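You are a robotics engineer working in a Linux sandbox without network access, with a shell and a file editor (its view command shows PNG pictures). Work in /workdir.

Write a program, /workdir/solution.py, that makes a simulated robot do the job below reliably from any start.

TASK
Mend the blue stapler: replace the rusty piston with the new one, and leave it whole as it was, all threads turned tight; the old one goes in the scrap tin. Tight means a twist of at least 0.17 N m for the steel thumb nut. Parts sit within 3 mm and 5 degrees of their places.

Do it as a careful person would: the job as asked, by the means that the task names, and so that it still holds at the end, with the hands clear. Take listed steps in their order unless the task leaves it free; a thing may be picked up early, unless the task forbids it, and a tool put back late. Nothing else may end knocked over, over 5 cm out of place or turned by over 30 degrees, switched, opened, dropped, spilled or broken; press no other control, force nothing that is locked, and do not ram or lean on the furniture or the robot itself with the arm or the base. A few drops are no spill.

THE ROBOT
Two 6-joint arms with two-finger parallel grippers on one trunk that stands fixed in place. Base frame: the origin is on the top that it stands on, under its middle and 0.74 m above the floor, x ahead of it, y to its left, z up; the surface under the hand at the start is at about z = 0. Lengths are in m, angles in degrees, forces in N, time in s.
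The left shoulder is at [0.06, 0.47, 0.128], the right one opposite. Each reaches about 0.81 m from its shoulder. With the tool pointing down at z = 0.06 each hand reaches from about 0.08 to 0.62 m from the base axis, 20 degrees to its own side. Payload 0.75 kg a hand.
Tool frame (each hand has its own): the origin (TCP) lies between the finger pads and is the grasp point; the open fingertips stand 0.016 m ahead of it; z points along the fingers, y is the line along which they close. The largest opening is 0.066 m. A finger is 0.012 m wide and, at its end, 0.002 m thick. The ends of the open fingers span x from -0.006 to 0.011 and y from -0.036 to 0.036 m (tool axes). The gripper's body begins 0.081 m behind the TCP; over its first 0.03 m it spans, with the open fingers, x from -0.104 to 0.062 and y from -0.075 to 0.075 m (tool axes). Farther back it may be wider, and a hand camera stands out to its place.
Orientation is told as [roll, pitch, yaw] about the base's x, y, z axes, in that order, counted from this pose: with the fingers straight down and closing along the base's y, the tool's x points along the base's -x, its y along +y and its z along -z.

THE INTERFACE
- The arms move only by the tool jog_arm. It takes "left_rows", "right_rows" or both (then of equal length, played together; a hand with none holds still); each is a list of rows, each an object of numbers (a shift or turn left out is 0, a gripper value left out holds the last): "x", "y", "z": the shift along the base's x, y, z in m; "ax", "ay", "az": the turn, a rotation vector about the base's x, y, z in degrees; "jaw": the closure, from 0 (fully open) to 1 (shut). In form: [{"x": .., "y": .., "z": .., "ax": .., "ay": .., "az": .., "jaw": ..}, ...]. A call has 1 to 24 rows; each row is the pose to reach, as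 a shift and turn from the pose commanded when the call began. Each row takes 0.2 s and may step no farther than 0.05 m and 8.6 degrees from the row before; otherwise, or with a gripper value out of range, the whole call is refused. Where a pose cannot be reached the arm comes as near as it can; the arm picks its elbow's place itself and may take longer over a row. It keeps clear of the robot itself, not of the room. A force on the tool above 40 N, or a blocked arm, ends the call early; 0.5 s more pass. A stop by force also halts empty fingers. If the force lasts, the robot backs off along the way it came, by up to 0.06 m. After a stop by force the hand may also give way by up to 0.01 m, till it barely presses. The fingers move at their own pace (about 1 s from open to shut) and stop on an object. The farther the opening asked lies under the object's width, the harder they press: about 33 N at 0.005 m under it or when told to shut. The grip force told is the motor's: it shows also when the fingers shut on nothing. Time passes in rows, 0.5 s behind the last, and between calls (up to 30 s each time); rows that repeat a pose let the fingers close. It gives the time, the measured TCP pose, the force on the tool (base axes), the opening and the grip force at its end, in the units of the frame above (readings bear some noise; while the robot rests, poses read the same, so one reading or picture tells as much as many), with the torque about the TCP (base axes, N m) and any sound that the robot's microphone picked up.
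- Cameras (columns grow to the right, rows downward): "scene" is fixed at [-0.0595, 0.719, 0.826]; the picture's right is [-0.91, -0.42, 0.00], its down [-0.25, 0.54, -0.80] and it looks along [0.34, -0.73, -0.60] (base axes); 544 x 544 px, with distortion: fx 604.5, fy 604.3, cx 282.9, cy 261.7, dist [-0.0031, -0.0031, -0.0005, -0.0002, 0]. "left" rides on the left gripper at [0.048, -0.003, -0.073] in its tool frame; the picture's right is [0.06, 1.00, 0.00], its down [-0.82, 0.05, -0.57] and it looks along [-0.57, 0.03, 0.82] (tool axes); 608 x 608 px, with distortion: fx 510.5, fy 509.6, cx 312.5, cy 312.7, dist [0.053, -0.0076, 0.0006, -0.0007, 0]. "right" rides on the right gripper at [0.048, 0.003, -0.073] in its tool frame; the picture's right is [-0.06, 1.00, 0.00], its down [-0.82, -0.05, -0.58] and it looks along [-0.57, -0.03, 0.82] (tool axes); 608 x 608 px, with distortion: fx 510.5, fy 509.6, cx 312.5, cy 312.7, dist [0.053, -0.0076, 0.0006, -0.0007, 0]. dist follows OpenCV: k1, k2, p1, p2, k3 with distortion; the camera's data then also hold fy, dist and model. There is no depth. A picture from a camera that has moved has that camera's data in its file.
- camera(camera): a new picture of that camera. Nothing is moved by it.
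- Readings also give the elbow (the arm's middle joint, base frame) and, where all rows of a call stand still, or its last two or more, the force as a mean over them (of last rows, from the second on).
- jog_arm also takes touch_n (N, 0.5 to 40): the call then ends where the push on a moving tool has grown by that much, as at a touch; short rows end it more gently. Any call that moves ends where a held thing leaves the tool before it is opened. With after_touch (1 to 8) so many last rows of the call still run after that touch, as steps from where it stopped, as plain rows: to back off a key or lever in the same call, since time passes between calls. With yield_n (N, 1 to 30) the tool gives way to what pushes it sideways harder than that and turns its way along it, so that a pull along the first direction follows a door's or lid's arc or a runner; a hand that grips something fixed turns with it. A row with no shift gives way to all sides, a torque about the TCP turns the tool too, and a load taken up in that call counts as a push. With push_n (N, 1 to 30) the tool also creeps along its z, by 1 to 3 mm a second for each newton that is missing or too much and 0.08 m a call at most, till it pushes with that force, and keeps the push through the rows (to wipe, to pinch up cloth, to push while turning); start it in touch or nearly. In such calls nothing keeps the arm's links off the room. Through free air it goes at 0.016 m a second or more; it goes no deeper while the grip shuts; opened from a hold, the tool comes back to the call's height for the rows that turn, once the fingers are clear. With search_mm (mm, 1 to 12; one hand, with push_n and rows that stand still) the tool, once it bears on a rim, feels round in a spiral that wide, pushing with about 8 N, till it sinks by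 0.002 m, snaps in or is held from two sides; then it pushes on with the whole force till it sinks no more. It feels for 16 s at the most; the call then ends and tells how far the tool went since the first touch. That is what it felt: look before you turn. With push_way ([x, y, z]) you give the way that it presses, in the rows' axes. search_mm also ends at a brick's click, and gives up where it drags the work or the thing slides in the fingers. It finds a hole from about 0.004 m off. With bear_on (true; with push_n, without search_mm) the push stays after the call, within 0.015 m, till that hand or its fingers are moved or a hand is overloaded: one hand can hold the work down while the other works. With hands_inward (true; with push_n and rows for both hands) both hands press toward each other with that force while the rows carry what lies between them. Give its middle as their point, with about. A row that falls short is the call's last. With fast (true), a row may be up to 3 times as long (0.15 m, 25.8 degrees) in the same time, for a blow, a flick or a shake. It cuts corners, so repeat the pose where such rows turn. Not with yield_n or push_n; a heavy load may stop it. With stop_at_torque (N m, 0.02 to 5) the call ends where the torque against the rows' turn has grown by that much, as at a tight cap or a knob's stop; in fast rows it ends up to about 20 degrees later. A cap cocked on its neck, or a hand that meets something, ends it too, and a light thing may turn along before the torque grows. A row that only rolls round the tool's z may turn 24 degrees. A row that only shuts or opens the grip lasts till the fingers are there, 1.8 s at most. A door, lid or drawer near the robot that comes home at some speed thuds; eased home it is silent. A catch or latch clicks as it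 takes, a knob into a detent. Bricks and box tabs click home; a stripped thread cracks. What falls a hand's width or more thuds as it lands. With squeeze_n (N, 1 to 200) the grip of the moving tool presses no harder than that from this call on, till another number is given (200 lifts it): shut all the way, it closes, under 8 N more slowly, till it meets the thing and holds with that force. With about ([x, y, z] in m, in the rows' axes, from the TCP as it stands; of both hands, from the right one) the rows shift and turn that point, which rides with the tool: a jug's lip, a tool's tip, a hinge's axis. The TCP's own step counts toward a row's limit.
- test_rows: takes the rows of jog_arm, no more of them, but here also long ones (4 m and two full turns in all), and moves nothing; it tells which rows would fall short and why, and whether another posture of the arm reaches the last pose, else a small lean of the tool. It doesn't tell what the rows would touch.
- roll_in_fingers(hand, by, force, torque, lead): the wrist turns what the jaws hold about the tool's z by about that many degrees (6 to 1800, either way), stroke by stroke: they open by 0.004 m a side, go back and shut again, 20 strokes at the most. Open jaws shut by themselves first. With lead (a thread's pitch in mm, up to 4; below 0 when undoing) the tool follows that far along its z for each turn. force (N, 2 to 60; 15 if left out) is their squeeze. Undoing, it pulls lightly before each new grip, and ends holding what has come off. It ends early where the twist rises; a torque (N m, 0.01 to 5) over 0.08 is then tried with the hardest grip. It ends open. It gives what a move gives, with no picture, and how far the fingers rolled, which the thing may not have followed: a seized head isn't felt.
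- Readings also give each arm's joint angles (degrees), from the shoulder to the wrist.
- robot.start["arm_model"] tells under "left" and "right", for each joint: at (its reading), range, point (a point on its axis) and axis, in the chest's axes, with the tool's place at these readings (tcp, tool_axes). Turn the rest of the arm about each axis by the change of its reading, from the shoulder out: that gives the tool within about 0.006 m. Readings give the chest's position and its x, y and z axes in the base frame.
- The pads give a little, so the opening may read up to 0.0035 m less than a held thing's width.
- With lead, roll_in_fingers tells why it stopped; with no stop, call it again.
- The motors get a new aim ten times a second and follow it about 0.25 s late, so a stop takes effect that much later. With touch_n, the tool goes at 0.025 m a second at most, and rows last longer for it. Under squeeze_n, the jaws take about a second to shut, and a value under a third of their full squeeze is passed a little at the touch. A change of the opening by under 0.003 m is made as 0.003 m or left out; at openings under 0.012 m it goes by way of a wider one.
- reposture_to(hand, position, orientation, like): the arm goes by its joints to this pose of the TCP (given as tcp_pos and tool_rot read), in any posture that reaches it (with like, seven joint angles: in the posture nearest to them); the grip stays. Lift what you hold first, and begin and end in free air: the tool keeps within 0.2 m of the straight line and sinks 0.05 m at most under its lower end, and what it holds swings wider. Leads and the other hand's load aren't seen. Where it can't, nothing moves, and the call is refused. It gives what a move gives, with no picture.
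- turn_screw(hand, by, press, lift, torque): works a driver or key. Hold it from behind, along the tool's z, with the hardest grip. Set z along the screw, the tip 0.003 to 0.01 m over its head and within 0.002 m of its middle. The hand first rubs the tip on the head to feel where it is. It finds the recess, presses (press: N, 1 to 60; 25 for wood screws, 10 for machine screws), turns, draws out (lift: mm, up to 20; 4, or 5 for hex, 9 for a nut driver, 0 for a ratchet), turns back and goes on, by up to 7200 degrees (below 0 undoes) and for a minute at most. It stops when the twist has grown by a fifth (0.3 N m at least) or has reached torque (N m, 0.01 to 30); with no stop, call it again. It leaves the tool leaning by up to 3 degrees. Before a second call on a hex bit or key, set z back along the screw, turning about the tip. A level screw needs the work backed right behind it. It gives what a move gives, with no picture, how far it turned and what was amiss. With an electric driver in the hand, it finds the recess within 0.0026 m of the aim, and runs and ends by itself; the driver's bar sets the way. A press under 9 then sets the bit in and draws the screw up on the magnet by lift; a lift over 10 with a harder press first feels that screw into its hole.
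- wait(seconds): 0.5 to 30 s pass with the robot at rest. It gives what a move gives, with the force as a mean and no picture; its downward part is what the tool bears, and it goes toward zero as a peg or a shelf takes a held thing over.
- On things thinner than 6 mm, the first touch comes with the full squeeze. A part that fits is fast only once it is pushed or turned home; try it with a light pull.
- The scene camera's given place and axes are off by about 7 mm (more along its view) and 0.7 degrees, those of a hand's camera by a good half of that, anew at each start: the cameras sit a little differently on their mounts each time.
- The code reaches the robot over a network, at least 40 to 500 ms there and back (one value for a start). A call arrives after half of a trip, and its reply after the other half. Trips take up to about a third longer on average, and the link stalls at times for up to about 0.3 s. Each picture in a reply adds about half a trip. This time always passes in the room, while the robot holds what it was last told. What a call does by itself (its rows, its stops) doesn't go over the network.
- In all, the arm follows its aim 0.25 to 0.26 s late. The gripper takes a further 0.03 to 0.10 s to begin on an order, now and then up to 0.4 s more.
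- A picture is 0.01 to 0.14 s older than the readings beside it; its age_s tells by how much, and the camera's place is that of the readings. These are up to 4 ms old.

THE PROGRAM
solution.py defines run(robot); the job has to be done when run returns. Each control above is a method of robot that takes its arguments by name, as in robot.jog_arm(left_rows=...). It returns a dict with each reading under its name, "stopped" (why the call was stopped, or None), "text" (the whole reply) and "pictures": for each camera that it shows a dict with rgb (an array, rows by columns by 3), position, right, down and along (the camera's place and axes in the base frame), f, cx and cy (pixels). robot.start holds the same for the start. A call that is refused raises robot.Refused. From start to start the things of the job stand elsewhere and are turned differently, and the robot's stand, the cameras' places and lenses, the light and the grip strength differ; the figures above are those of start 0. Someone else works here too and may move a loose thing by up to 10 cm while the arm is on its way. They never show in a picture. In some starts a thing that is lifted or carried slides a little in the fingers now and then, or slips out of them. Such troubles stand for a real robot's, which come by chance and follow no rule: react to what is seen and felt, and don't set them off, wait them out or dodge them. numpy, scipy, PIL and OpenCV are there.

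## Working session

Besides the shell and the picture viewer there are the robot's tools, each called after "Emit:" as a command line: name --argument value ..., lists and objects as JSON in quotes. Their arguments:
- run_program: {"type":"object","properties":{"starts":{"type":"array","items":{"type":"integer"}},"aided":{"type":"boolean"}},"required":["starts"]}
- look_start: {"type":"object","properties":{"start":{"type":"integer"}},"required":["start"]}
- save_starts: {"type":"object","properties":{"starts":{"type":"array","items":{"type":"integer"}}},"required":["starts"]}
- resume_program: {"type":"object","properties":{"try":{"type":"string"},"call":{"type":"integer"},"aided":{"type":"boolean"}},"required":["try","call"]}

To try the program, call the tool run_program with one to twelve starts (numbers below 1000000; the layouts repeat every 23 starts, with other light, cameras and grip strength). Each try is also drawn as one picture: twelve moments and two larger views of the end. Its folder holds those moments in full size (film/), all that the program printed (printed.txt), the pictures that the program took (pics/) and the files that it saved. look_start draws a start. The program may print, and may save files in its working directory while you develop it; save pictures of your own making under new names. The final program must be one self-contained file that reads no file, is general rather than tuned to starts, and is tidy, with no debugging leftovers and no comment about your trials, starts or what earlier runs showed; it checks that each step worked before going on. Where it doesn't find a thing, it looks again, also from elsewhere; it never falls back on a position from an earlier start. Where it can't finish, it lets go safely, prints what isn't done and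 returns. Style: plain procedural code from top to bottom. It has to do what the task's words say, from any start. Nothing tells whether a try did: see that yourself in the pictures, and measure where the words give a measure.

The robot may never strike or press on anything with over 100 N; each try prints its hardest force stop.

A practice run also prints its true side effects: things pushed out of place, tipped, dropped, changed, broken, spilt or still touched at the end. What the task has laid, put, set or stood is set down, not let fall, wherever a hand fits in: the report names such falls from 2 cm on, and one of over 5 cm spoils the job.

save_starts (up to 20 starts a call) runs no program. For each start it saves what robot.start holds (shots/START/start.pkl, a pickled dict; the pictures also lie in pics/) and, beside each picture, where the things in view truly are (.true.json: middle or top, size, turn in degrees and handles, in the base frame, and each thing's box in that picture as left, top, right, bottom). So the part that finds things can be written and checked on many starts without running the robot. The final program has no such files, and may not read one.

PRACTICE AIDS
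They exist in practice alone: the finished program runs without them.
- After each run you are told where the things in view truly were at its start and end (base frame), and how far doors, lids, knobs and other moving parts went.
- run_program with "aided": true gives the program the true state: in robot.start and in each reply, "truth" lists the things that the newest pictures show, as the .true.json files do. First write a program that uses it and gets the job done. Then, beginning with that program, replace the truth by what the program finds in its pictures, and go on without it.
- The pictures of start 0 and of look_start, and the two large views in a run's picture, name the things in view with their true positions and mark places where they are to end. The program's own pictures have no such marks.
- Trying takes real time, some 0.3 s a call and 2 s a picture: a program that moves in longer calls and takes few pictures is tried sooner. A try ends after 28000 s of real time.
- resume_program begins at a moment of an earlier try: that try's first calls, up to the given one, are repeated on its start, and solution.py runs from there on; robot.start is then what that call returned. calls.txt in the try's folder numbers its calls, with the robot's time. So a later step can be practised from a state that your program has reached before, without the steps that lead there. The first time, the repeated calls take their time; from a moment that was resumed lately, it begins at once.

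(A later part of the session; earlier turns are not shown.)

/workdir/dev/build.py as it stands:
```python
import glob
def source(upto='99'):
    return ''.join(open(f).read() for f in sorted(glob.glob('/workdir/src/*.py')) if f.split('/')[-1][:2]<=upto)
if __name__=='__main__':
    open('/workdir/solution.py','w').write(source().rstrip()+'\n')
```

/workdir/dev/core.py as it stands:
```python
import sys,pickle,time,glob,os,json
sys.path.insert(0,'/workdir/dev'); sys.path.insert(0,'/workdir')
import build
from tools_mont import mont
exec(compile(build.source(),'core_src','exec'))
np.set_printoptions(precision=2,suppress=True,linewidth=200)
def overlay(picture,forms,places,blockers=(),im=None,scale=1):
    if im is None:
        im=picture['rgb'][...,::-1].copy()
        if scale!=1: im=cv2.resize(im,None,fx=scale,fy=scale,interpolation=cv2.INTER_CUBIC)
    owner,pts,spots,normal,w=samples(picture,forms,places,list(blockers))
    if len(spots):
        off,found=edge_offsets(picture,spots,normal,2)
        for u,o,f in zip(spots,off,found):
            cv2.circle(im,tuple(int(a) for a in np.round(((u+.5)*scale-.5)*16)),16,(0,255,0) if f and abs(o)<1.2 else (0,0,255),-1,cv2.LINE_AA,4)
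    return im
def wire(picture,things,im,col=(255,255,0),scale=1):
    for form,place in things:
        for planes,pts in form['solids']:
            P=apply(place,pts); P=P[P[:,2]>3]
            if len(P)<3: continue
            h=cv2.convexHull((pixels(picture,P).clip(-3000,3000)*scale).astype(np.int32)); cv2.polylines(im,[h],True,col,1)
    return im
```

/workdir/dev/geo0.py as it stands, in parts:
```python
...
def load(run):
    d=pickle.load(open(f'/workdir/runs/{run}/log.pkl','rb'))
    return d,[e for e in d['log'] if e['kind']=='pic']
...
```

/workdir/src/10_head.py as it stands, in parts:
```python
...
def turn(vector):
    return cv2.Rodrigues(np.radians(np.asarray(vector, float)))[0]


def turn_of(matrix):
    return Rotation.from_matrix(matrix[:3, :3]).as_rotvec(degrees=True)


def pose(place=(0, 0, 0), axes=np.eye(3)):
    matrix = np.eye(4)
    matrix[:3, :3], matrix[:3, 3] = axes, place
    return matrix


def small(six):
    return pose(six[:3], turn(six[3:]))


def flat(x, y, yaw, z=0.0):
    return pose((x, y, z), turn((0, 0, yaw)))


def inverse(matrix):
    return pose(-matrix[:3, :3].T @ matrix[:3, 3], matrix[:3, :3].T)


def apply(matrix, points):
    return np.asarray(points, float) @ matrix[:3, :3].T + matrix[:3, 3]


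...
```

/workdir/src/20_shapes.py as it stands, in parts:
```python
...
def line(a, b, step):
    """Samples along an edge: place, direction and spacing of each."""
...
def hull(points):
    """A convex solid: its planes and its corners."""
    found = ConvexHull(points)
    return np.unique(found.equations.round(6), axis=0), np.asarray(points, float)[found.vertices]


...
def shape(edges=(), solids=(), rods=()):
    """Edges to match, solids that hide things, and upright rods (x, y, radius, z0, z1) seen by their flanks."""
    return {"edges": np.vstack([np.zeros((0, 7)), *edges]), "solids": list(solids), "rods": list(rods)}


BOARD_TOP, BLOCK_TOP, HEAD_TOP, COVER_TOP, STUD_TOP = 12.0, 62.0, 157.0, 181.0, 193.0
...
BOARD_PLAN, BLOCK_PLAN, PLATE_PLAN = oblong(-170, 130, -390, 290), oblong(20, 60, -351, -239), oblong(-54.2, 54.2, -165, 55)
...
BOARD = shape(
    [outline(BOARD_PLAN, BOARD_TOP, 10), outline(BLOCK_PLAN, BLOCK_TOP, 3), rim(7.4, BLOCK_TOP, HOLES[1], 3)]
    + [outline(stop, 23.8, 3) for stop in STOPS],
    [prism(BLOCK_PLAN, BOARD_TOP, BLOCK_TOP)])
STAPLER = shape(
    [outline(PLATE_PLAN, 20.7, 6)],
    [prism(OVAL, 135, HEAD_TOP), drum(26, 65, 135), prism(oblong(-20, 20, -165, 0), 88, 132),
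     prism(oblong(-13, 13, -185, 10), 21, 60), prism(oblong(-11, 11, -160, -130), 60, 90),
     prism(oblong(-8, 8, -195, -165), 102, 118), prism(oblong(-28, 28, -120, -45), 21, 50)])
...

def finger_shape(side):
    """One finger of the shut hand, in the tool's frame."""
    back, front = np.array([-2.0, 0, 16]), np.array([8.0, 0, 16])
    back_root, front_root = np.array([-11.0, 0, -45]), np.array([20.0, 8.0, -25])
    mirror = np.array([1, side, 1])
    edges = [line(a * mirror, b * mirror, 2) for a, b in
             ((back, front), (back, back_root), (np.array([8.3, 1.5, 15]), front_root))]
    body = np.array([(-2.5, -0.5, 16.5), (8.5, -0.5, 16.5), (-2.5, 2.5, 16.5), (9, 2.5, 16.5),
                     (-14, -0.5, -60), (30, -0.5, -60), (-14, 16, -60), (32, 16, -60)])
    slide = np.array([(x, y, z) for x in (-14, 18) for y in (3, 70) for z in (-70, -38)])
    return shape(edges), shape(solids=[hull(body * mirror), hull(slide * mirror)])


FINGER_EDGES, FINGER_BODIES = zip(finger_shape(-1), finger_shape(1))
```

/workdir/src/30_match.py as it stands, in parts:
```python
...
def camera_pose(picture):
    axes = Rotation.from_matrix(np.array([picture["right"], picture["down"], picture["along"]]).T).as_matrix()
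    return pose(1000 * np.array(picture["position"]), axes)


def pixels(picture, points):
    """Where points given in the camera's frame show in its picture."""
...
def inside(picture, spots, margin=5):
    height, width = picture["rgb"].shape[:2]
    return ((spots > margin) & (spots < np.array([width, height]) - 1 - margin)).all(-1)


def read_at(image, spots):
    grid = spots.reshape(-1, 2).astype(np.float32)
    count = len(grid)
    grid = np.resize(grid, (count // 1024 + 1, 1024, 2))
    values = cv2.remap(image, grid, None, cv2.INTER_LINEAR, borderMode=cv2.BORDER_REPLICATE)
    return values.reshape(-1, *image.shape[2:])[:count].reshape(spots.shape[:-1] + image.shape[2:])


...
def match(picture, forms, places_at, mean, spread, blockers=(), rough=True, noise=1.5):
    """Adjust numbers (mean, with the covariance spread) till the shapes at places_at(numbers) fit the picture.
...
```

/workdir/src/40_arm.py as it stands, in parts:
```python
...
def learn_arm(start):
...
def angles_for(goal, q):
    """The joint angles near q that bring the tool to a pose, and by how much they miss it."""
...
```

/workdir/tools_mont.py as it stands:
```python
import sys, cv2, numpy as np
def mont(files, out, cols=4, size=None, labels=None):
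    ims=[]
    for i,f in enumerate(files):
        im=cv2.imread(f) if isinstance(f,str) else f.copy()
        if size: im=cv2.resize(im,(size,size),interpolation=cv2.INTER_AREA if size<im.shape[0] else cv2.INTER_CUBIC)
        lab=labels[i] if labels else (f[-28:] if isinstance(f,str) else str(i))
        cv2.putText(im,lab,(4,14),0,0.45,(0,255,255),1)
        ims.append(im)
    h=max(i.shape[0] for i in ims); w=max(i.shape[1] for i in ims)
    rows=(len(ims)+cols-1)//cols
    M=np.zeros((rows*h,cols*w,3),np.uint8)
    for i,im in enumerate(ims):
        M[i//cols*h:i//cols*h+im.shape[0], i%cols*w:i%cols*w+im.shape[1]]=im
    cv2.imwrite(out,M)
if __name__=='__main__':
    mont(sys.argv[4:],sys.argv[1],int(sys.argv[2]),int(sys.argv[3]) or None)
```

View /workdir/tmp/m.png

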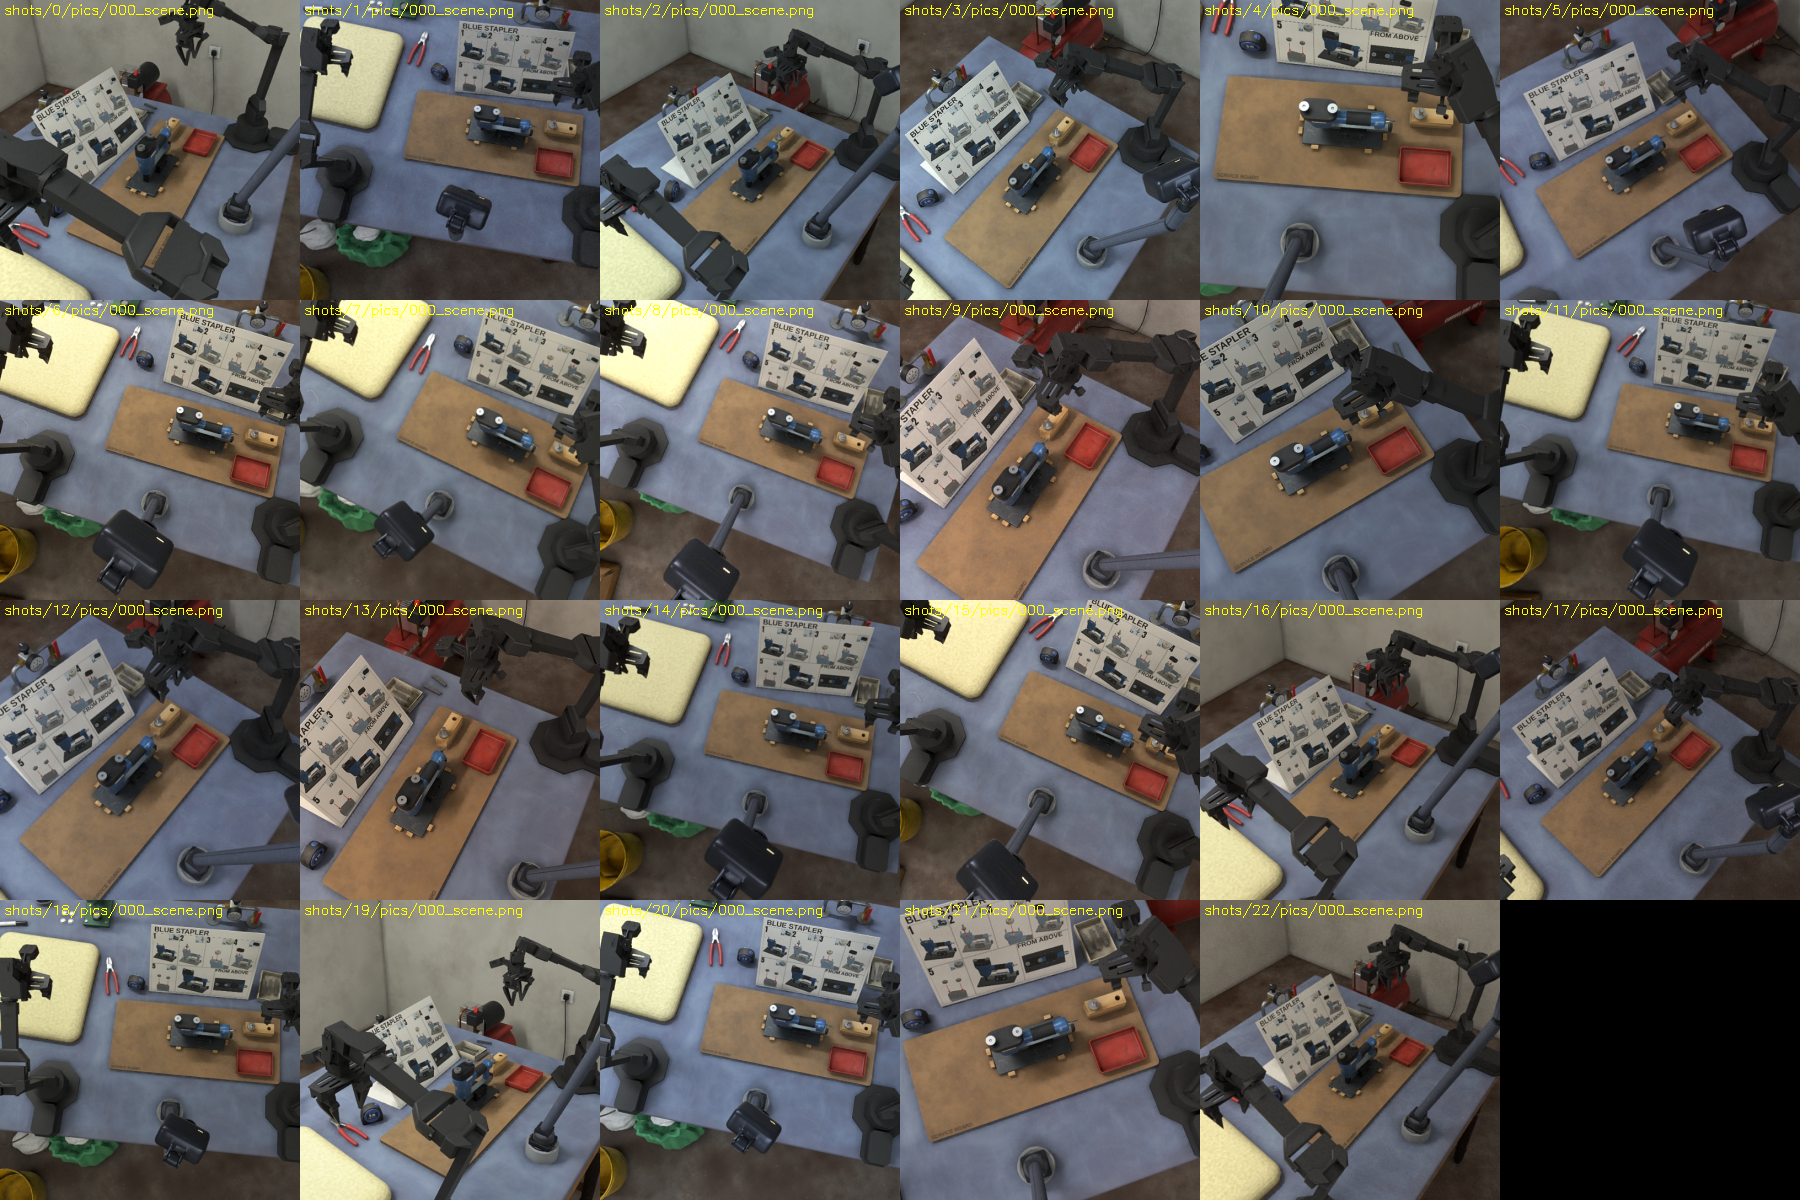

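```bash
cd /workdir; python3 - <<'EOF'
import re
s=open('src/20_shapes.py').read()
i=s.index('def finger_shape'); 
s=s[:i]+'''def finger_shape(side):
    """One finger of the shut hand, in the tool's frame."""
    mirror = np.array([1, side, 1])
    back, front = np.array([-1.6, 0, 16.3]), np.array([8.0, 0.1, 16.5])
    edges = [line(a * mirror, b * mirror, 2) for a, b in
             ((back, front), (back, np.array([-23.9, 6.3, -45])), (np.array([8.6, 2.4, 15]), np.array([16.4, 20.6, -25])))]
    body = np.array([(-2.2, -0.4, 16.8), (8.5, -0.4, 16.8), (-2.2, 2.5, 16.8), (9, 2.8, 16.8),
                     (-14, -0.4, -60), (30, -0.4, -60), (-14, 16, -60), (32, 16, -60)])
    slide = np.array([(x, y, z) for x in (-14, 18) for y in (3, 70) for z in (-70, -38)])
    return shape(edges), shape(solids=[hull(body * mirror), hull(slide * mirror)])


FINGER_EDGES, FINGER_BODIES = zip(finger_shape(-1), finger_shape(1))


'''
open('src/20_shapes.py','w').write(s)
EOF
cat > src/50_see.py <<'EOF'
# ---------------------------------------------------------------- seeing

def plan_view(picture, camera, z, xs, ys):
    """The picture laid onto the plane at height z: colours and whether they are in view; rows run along x."""
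    points = np.stack(np.broadcast_arrays(xs[:, None], ys[None, :], z), -1)
    local = apply(inverse(camera), points)
    spots = pixels(picture, local)
    return read_at(picture["rgb"].astype(np.float32), spots), inside(picture, spots, 1) & (local[..., 2] > 20)


def within(points, corners, margin=0.0):
    return ((points >= corners.min(0) - margin) & (points <= corners.max(0) + margin)).all(-1)


def find_board(picture, camera):
    """Place and heading of the brown board with the dark stapler on it, or None."""
    step, half = 6.0, 76
    xs, ys = np.arange(-400, 1100, step), np.arange(-950, 950, step)
    colours, seen = plan_view(picture, camera, BOARD_TOP, xs, ys)
    warmth = (colours[..., 0] - colours[..., 2]) / (colours.sum(-1) + 30)
    brown = np.float32(np.clip((warmth - 0.04) / 0.1, -1, 1) * seen)
    grid = np.stack(np.meshgrid(*2 * [step * np.arange(-half, half + 1)], indexing="ij"), -1)
    best = (0.3, None)
    for yaw in np.arange(-180, 180, 2.0):
        local = grid @ turn((0, 0, yaw))[:2, :2]
        pattern = 2.0 * within(local, BOARD_PLAN) - within(local, BOARD_PLAN, 40) - 3.0 * within(local, PLATE_PLAN)
        score = cv2.matchTemplate(brown, np.float32(pattern / np.abs(pattern).sum()), cv2.TM_CCORR)
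        row, column = np.unravel_index(score.argmax(), score.shape)
        if score.max() > best[0]:
            best = (score.max(), np.array([xs[row + half], ys[column + half], yaw]))
    if best[1] is None:
        return None
    return match(picture, [BOARD, STAPLER], lambda n: 2 * [inverse(camera @ small(n[3:])) @ flat(*n[:3])],
                 np.r_[best[1], np.zeros(6)], np.diag(np.array([9, 9, 1.5, 4, 4, 6, 0.4, 0.4, 0.4]) ** 2))[0][:3]


EOF
cat > dev/t_board.py <<'EOF'
from core import *
for s in range(23):
    st=pickle.load(open(f'/workdir/shots/{s}/start.pkl','rb')); p=st['pictures']['scene']
    t=time.time(); b=find_board(p,camera_pose(p)); t=time.time()-t
    tr=[o for o in json.load(open(f'/workdir/shots/{s}/pics/000_scene.true.json'))['things'] if 'cover' in o['name']][0]
    print(s,None if b is None else b-np.array([tr['centre'][0]*1000,tr['centre'][1]*1000,0]),'%.1f'%t)
EOF
cd dev; python3 t_board.py
```

```text
0 [ 7.98 -9.52 -0.36] 0.9
1 [11.39  2.8  -0.11] 0.9
2 [-10.28   5.67  -0.14] 0.9
3 [-3.42 10.43  0.33] 1.0
4 [-6.58 -4.33 -0.61] 0.9
5 [-8.14 -6.15 -0.55] 0.9
6 [  0.14 -10.75   0.15] 0.9
7 [  0.26 -11.11   0.01] 0.9
8 [-11.42   1.87   0.06] 0.9
9 [-4.57 -6.97 -1.53] 0.9
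10 [13.09 -1.08  0.08] 0.8
11 [13.45 -1.12  0.37] 0.8
12 [-1.57 -4.5  -0.56] 0.9
13 [-4.49 -3.25 -0.09] 0.9
14 [-5.   -1.07 -0.08] 0.9
15 [-5.31  4.36 -0.12] 0.8
16 [ -0.5  -14.69  -0.71] 0.8
17 [-1.37 -5.68 -0.22] 0.8
18 [ 5.13 -6.72 -0.28] 0.9
19 [1.6  8.73 0.13] 0.9
20 [ 7.08  8.31 -0.07] 0.9
21 [10.57 -6.85 -0.36] 0.9
22 [4.58 1.42 0.13] 0.9
```

```bash
cd /workdir; cat > dev/t_mount.py <<'EOF'
from core import *
from geo0 import load
def reading(r):
    return pose(1000*np.array(r['right_tcp_pos']),Rotation.from_euler('xyz',r['right_tool_rot'],degrees=True).as_matrix()@np.diag([-1.,1,-1]))
for run in ('004_start0','004_start13'):
    d,pics=load(run); learn_arm(d['start'])
    M=[]
    for e in pics:
        if e['cam']!='right': continue
        m=inverse(reading(e['r']))@camera_pose(e['pic']); M.append(np.r_[m[:3,3],turn_of(inverse(S['mount'])@m)])
    print(np.mean(M,0),np.std(M,0),S['mount'][:3,3])
    m=inverse(reading(d['start']))@camera_pose(d['start']['pictures']['right']); print(m[:3,3],turn_of(inverse(S['mount'])@m))
    E=[]
    for e in pics:
        a=np.array(e['r']['right_joint angles'])[JOINTS]; E.append(angles_for(reading(e['r']),a)[0]-a)
    print(np.mean(E,0),np.std(E,0))
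print(pics[0]['pic']['position'],pics[0]['pic']['right'],d['start']['arm_model']['right'])
print(pics[0]['r']['text'])
EOF
cd dev; python3 t_mount.py; cat ba2.py | head -70
```

```text
[ 47.4573   2.6111 -73.8088  -0.0251  -0.0053  -0.0308] [0.362  0.3482 0.3695 0.1021 0.0737 0.0732] [ 47.4363   2.4543 -74.1953]
[ 47.319    2.3116 -74.1846] [-0.0132  0.0558  0.0053]
[ 0.003  -0.0258  0.0144  0.0227 -0.0119  0.0059] [0.0347 0.0414 0.0735 0.0443 0.0665 0.0566]
[ 47.7859   2.6661 -73.7481   0.0283   0.0439  -0.029 ] [0.3731 0.284  0.4146 0.1028 0.0707 0.0824] [ 47.857    2.5657 -73.7579]
[ 47.7102   2.568  -73.6884] [ 0.0357 -0.0029 -0.0009]
[ 0.0162 -0.0162  0.0239 -0.0074 -0.0077  0.0104] [0.032  0.0401 0.0692 0.0435 0.0648 0.0467]
[ 0.3215 -0.1491  0.392 ] [ 0.0604  0.9981 -0.0045] {'at': [36.62, -6.21, 0.0, 73.23, -0.04, 113.61, 36.46], 'range': [[-175.0, 175.0], [-104.0, 70.0], [0.0, 0.0], [2.0, 178.0], [-175.0, 175.0], [-105.0, 126.0], [-175.0, 175.0]], 'point': [[0.06, -0.47, -0.048], [0.06, -0.47, 0.0], [0.06, -0.47, 0.0], [0.0814, -0.4541, 0.3047], [0.2292, -0.3442, 0.3828], [0.3031, -0.2893, 0.4219], [0.3022, -0.29, 0.3171]], 'axis': [[0.0, 0.0, 1.0], [-0.5966, 0.8026, 0.0], [0.0, 0.0, 0.0], [-0.5966, 0.8026, 0.0], [0.7388, 0.5492, 0.3905], [-0.5964, 0.8027, -0.0006], [-0.0084, -0.007, -0.9999]], 'slides': [False, False, False, False, False, False, False], 'tcp': [0.3015, -0.2907, 0.2221], 'tool_axes': [[-1.0, -0.0017, 0.0076], [-0.0018, 1.0, -0.007], [-0.0076, -0.007, -0.9999]]}
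clock: 1.8
left_tcp_pos: [0.3007, 0.4701, 0.347]
left_tool_rot: [-0.1, 0.4, -0.1]
left_force: [-0.2, 0.6, 0.0]
left_ft_torque: [0.08, 0.04, 0.0]
left_width: 0.066
left_gripper_force: 0.1
left_joint angles: [-0.1, -17.8, 0.0, 85.3, 0.1, 112.9, -0.2]
left_elbow: [0.0249, 0.4701, 0.4319]
right_tcp_pos: [0.3689, -0.1522, 0.3183]
right_tool_rot: [-0.2, 0.0, 0.0]
right_force: [-4.7, -4.9, -6.3]
right_ft_torque: [0.05, -0.08, 0.0]
right_width: 0.066
right_gripper_force: 0.0
right_joint angles: [45.8, 24.7, 0.0, 36.9, -0.1, 118.5, 45.7]
right_elbow: [0.185, -0.341, 0.3758]
right joints allow a turn about the tool's z of: [130.0, -220.0]
chest position: [0.0001, -0.0, 0.128]
chest axes: [[1.0, 0.0, 0.0], [0.0, 1.0, 0.0], [0.0, 0.0, 1.0]]
import sys; sys.path.insert(0,'/workdir/dev')
from geo0 import *
from scipy.optimize import least_squares
from scipy.ndimage import map_coordinates
from scipy.sparse import lil_matrix
run=sys.argv[1]; d,P=load(run); P=P[:23]
x0=0.37 if '13' in run else 0.32
ORG=np.array([x0,-0.03,0])
F,pairs=pickle.load(open(f'tmp/sift_{run}.pkl','rb'))
C0=[cam_T(e['pic']) for e in P]
for C in C0: C[:3,3]-=ORG
G0=dict(nr=12.2,nh=3.2,nz=195,cx=24.5,cy1=22,cx2=22,cy2=32,cx3=14.5,cy3=40,cy4=43,px=55,py0=-165,py1=55,pz=22,bx0=21,bx1=59,by0=-348,by1=-240,hy=-329,hr=7,sz=23,sw=10,sd=6,sx=62,sy1=20,sy2=-130,ey=62,ex=20,ey2=-172,pr=15.3,pdz=72,psr=5)
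names=list(G0)
def seg(a,b,n):
    t=(np.arange(n)+.5)/n; a=np.array(a,float);b=np.array(b,float)
    return a+(b-a)*(0.08+0.84*t)[:,None], np.tile((b-a)/np.linalg.norm(b-a),(n,1))
def ring(c,r,n):
    a=np.arange(n)*2*np.pi/n; return np.c_[c[0]+r*np.cos(a),c[1]+r*np.sin(a),np.full(n,c[2])],np.c_[-np.sin(a),np.cos(a),0*a]
def loop(Pn,z,ns):
    return [seg((*a,z),(*b,z),n) for a,b,n in zip(Pn,Pn[1:]+Pn[:1],ns)]
def box(x0,x1,y0,y1,z,nx,ny): return loop([(x0,y0),(x1,y0),(x1,y1),(x0,y1)],z,[nx,ny,nx,ny])
def model(g):
    E=[];L=[]
    def add(l,es):
        for e in es: E.append(e); L.extend([l]*len(e[0]))
    add('board',box(-170,130,-390,290,12,20,40))
    add('nut',[ring((0,s*34,g['nz']),g['nr'],32) for s in (1,-1)]); add('nuth',[ring((0,s*34,g['nz']),g['nh'],12) for s in (1,-1)])
    q=[(g['cx'],g['cy1']),(g['cx2'],g['cy2']),(g['cx3'],g['cy3']),(4,g['cy4'])]
    half=q+[(-x,y) for x,y in q[::-1]]; full=half+[(-x,-y) for x,y in half]
    add('cover',loop(full,181,[3,3,3,2,3,3,3,12]*2))
    add('plate',box(-g['px'],g['px'],g['py0'],g['py1'],g['pz'],12,24))
    add('block',box(g['bx0'],g['bx1'],g['by0'],g['by1'],62,6,14)+[ring((40,g['hy'],62),g['hr'],12)])
    for s in (1,-1):
        for y in (g['sy1'],g['sy2']): add('stop',box(s*g['sx']-g['sd'],s*g['sx']+g['sd'],y-g['sw'],y+g['sw'],g['sz'],2,3))
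        for y in (g['ey'],g['ey2']): add('stop',box(s*g['ex']-g['sw'],s*g['ex']+g['sw'],y-g['sd'],y+g['sd'],g['sz'],3,2))
    add('piston',[ring((40,-259,g['pdz']),g['pr'],24),ring((40,-259,104),g['psr'],16)])
    return np.vstack([e[0] for e in E])/1000,np.vstack([e[1] for e in E]),np.array(L)
OCC=np.array([[-26,26,-45,45,75,180],[-12,12,22,46,182,194],[-12,12,-46,-22,182,194],[-20,20,-175,0,90,135],[-14,14,-185,10,25,60],[22,58,-347,-241,13,61],[29,51,-270,-248,63,71],[35,45,-264,-254,63,103],[-28,28,-120,-45,24,50]])/1000
def visible(c,X):
    d=c-X; ok=np.ones(len(X),bool)
    for b in OCC:
        with np.errstate(all='ignore'):
            t0=(b[0::2]-X)/d;t1=(b[1::2]-X)/d
        lo=np.minimum(t0,t1).max(1);hi=np.maximum(t0,t1).min(1)
        ok&=~((lo<hi)&(lo>0.005)&(lo<1))
    return ok
mask=np.full((608,608),255,np.uint8)
if '13' in run: cv2.fillPoly(mask,[np.array([[0,250],[118,212],[138,275],[15,608],[0,608]]),np.array([[608,230],[490,192],[480,250],[608,590]])],0)
else: cv2.fillPoly(mask,[np.array([[0,250],[150,210],[168,260],[50,608],[0,608]]),np.array([[608,240],[470,192],[458,250],[595,608],[608,608]])],0)
mask[:8]=0;mask[-8:]=0;mask[:,:8]=0;mask[:,-8:]=0
IM=[cv2.GaussianBlur(e['pic']['rgb'].astype('f4'),(0,0),0.8) for e in P]
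def poses(x): return [T(rotv(x[6*i+3:6*i+6])@C0[i][:3,:3],C0[i][:3,3]+x[6*i:6*i+3]/1000) for i in range(len(P))]
NP=6*len(P)
def geo(x): return dict(zip(names,x[NP:]))
def measure(x,R,only=None):
    X,Tn,L=model(geo(x)); out=[]
    for i,C in enumerate(poses(x)):
        p=P[i]['pic']; uv,z=proj(p,C,X); u2,_=proj(p,C,X+Tn*1e-4); t=u2-uv; t/=np.linalg.norm(t,axis=1)[:,None]+1e-9; n=np.c_[-t[:,1],t[:,0]]
        ok=(z>0.03)&(uv>0).all(1)&(uv<607).all(1)&visible(C[:3,3],X)&((C[2,3]-X[:,2])/np.linalg.norm(C[:3,3]-X,axis=1)>0.3)
        if only: ok&=np.isin(L,only)
        ok[ok]=mask[uv[ok,1].astype(int),uv[ok,0].astype(int)]>0
        idx=np.where(ok)[0]
        if not len(idx): out.append((idx,np.zeros((0,2)),np.zeros((0,2)))); continue
        s=np.arange(-R-1,R+1.01,.5); prof=0
        for k in (-2,0,2):
            S=uv[idx,None]+s[None,:,None]*n[idx,None]+k*t[idx,None]
            prof=prof+cv2.remap(IM[i],S[...,0].astype('f4'),S[...,1].astype('f4'),cv2.INTER_LINEAR,borderMode=cv2.BORDER_REPLICATE)/3
        g=np.linalg.norm(prof[:,2:]-prof[:,:-2],axis=2); s=s[1:-1]
        k=np.argmax(g[:,1:-1]*np.exp(-.5*(s[1:-1]/R/0.9)**2),1)+1; a=np.arange(len(idx))
        g0,g1,g2=g[a,k-1],g[a,k],g[a,k+1]
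```

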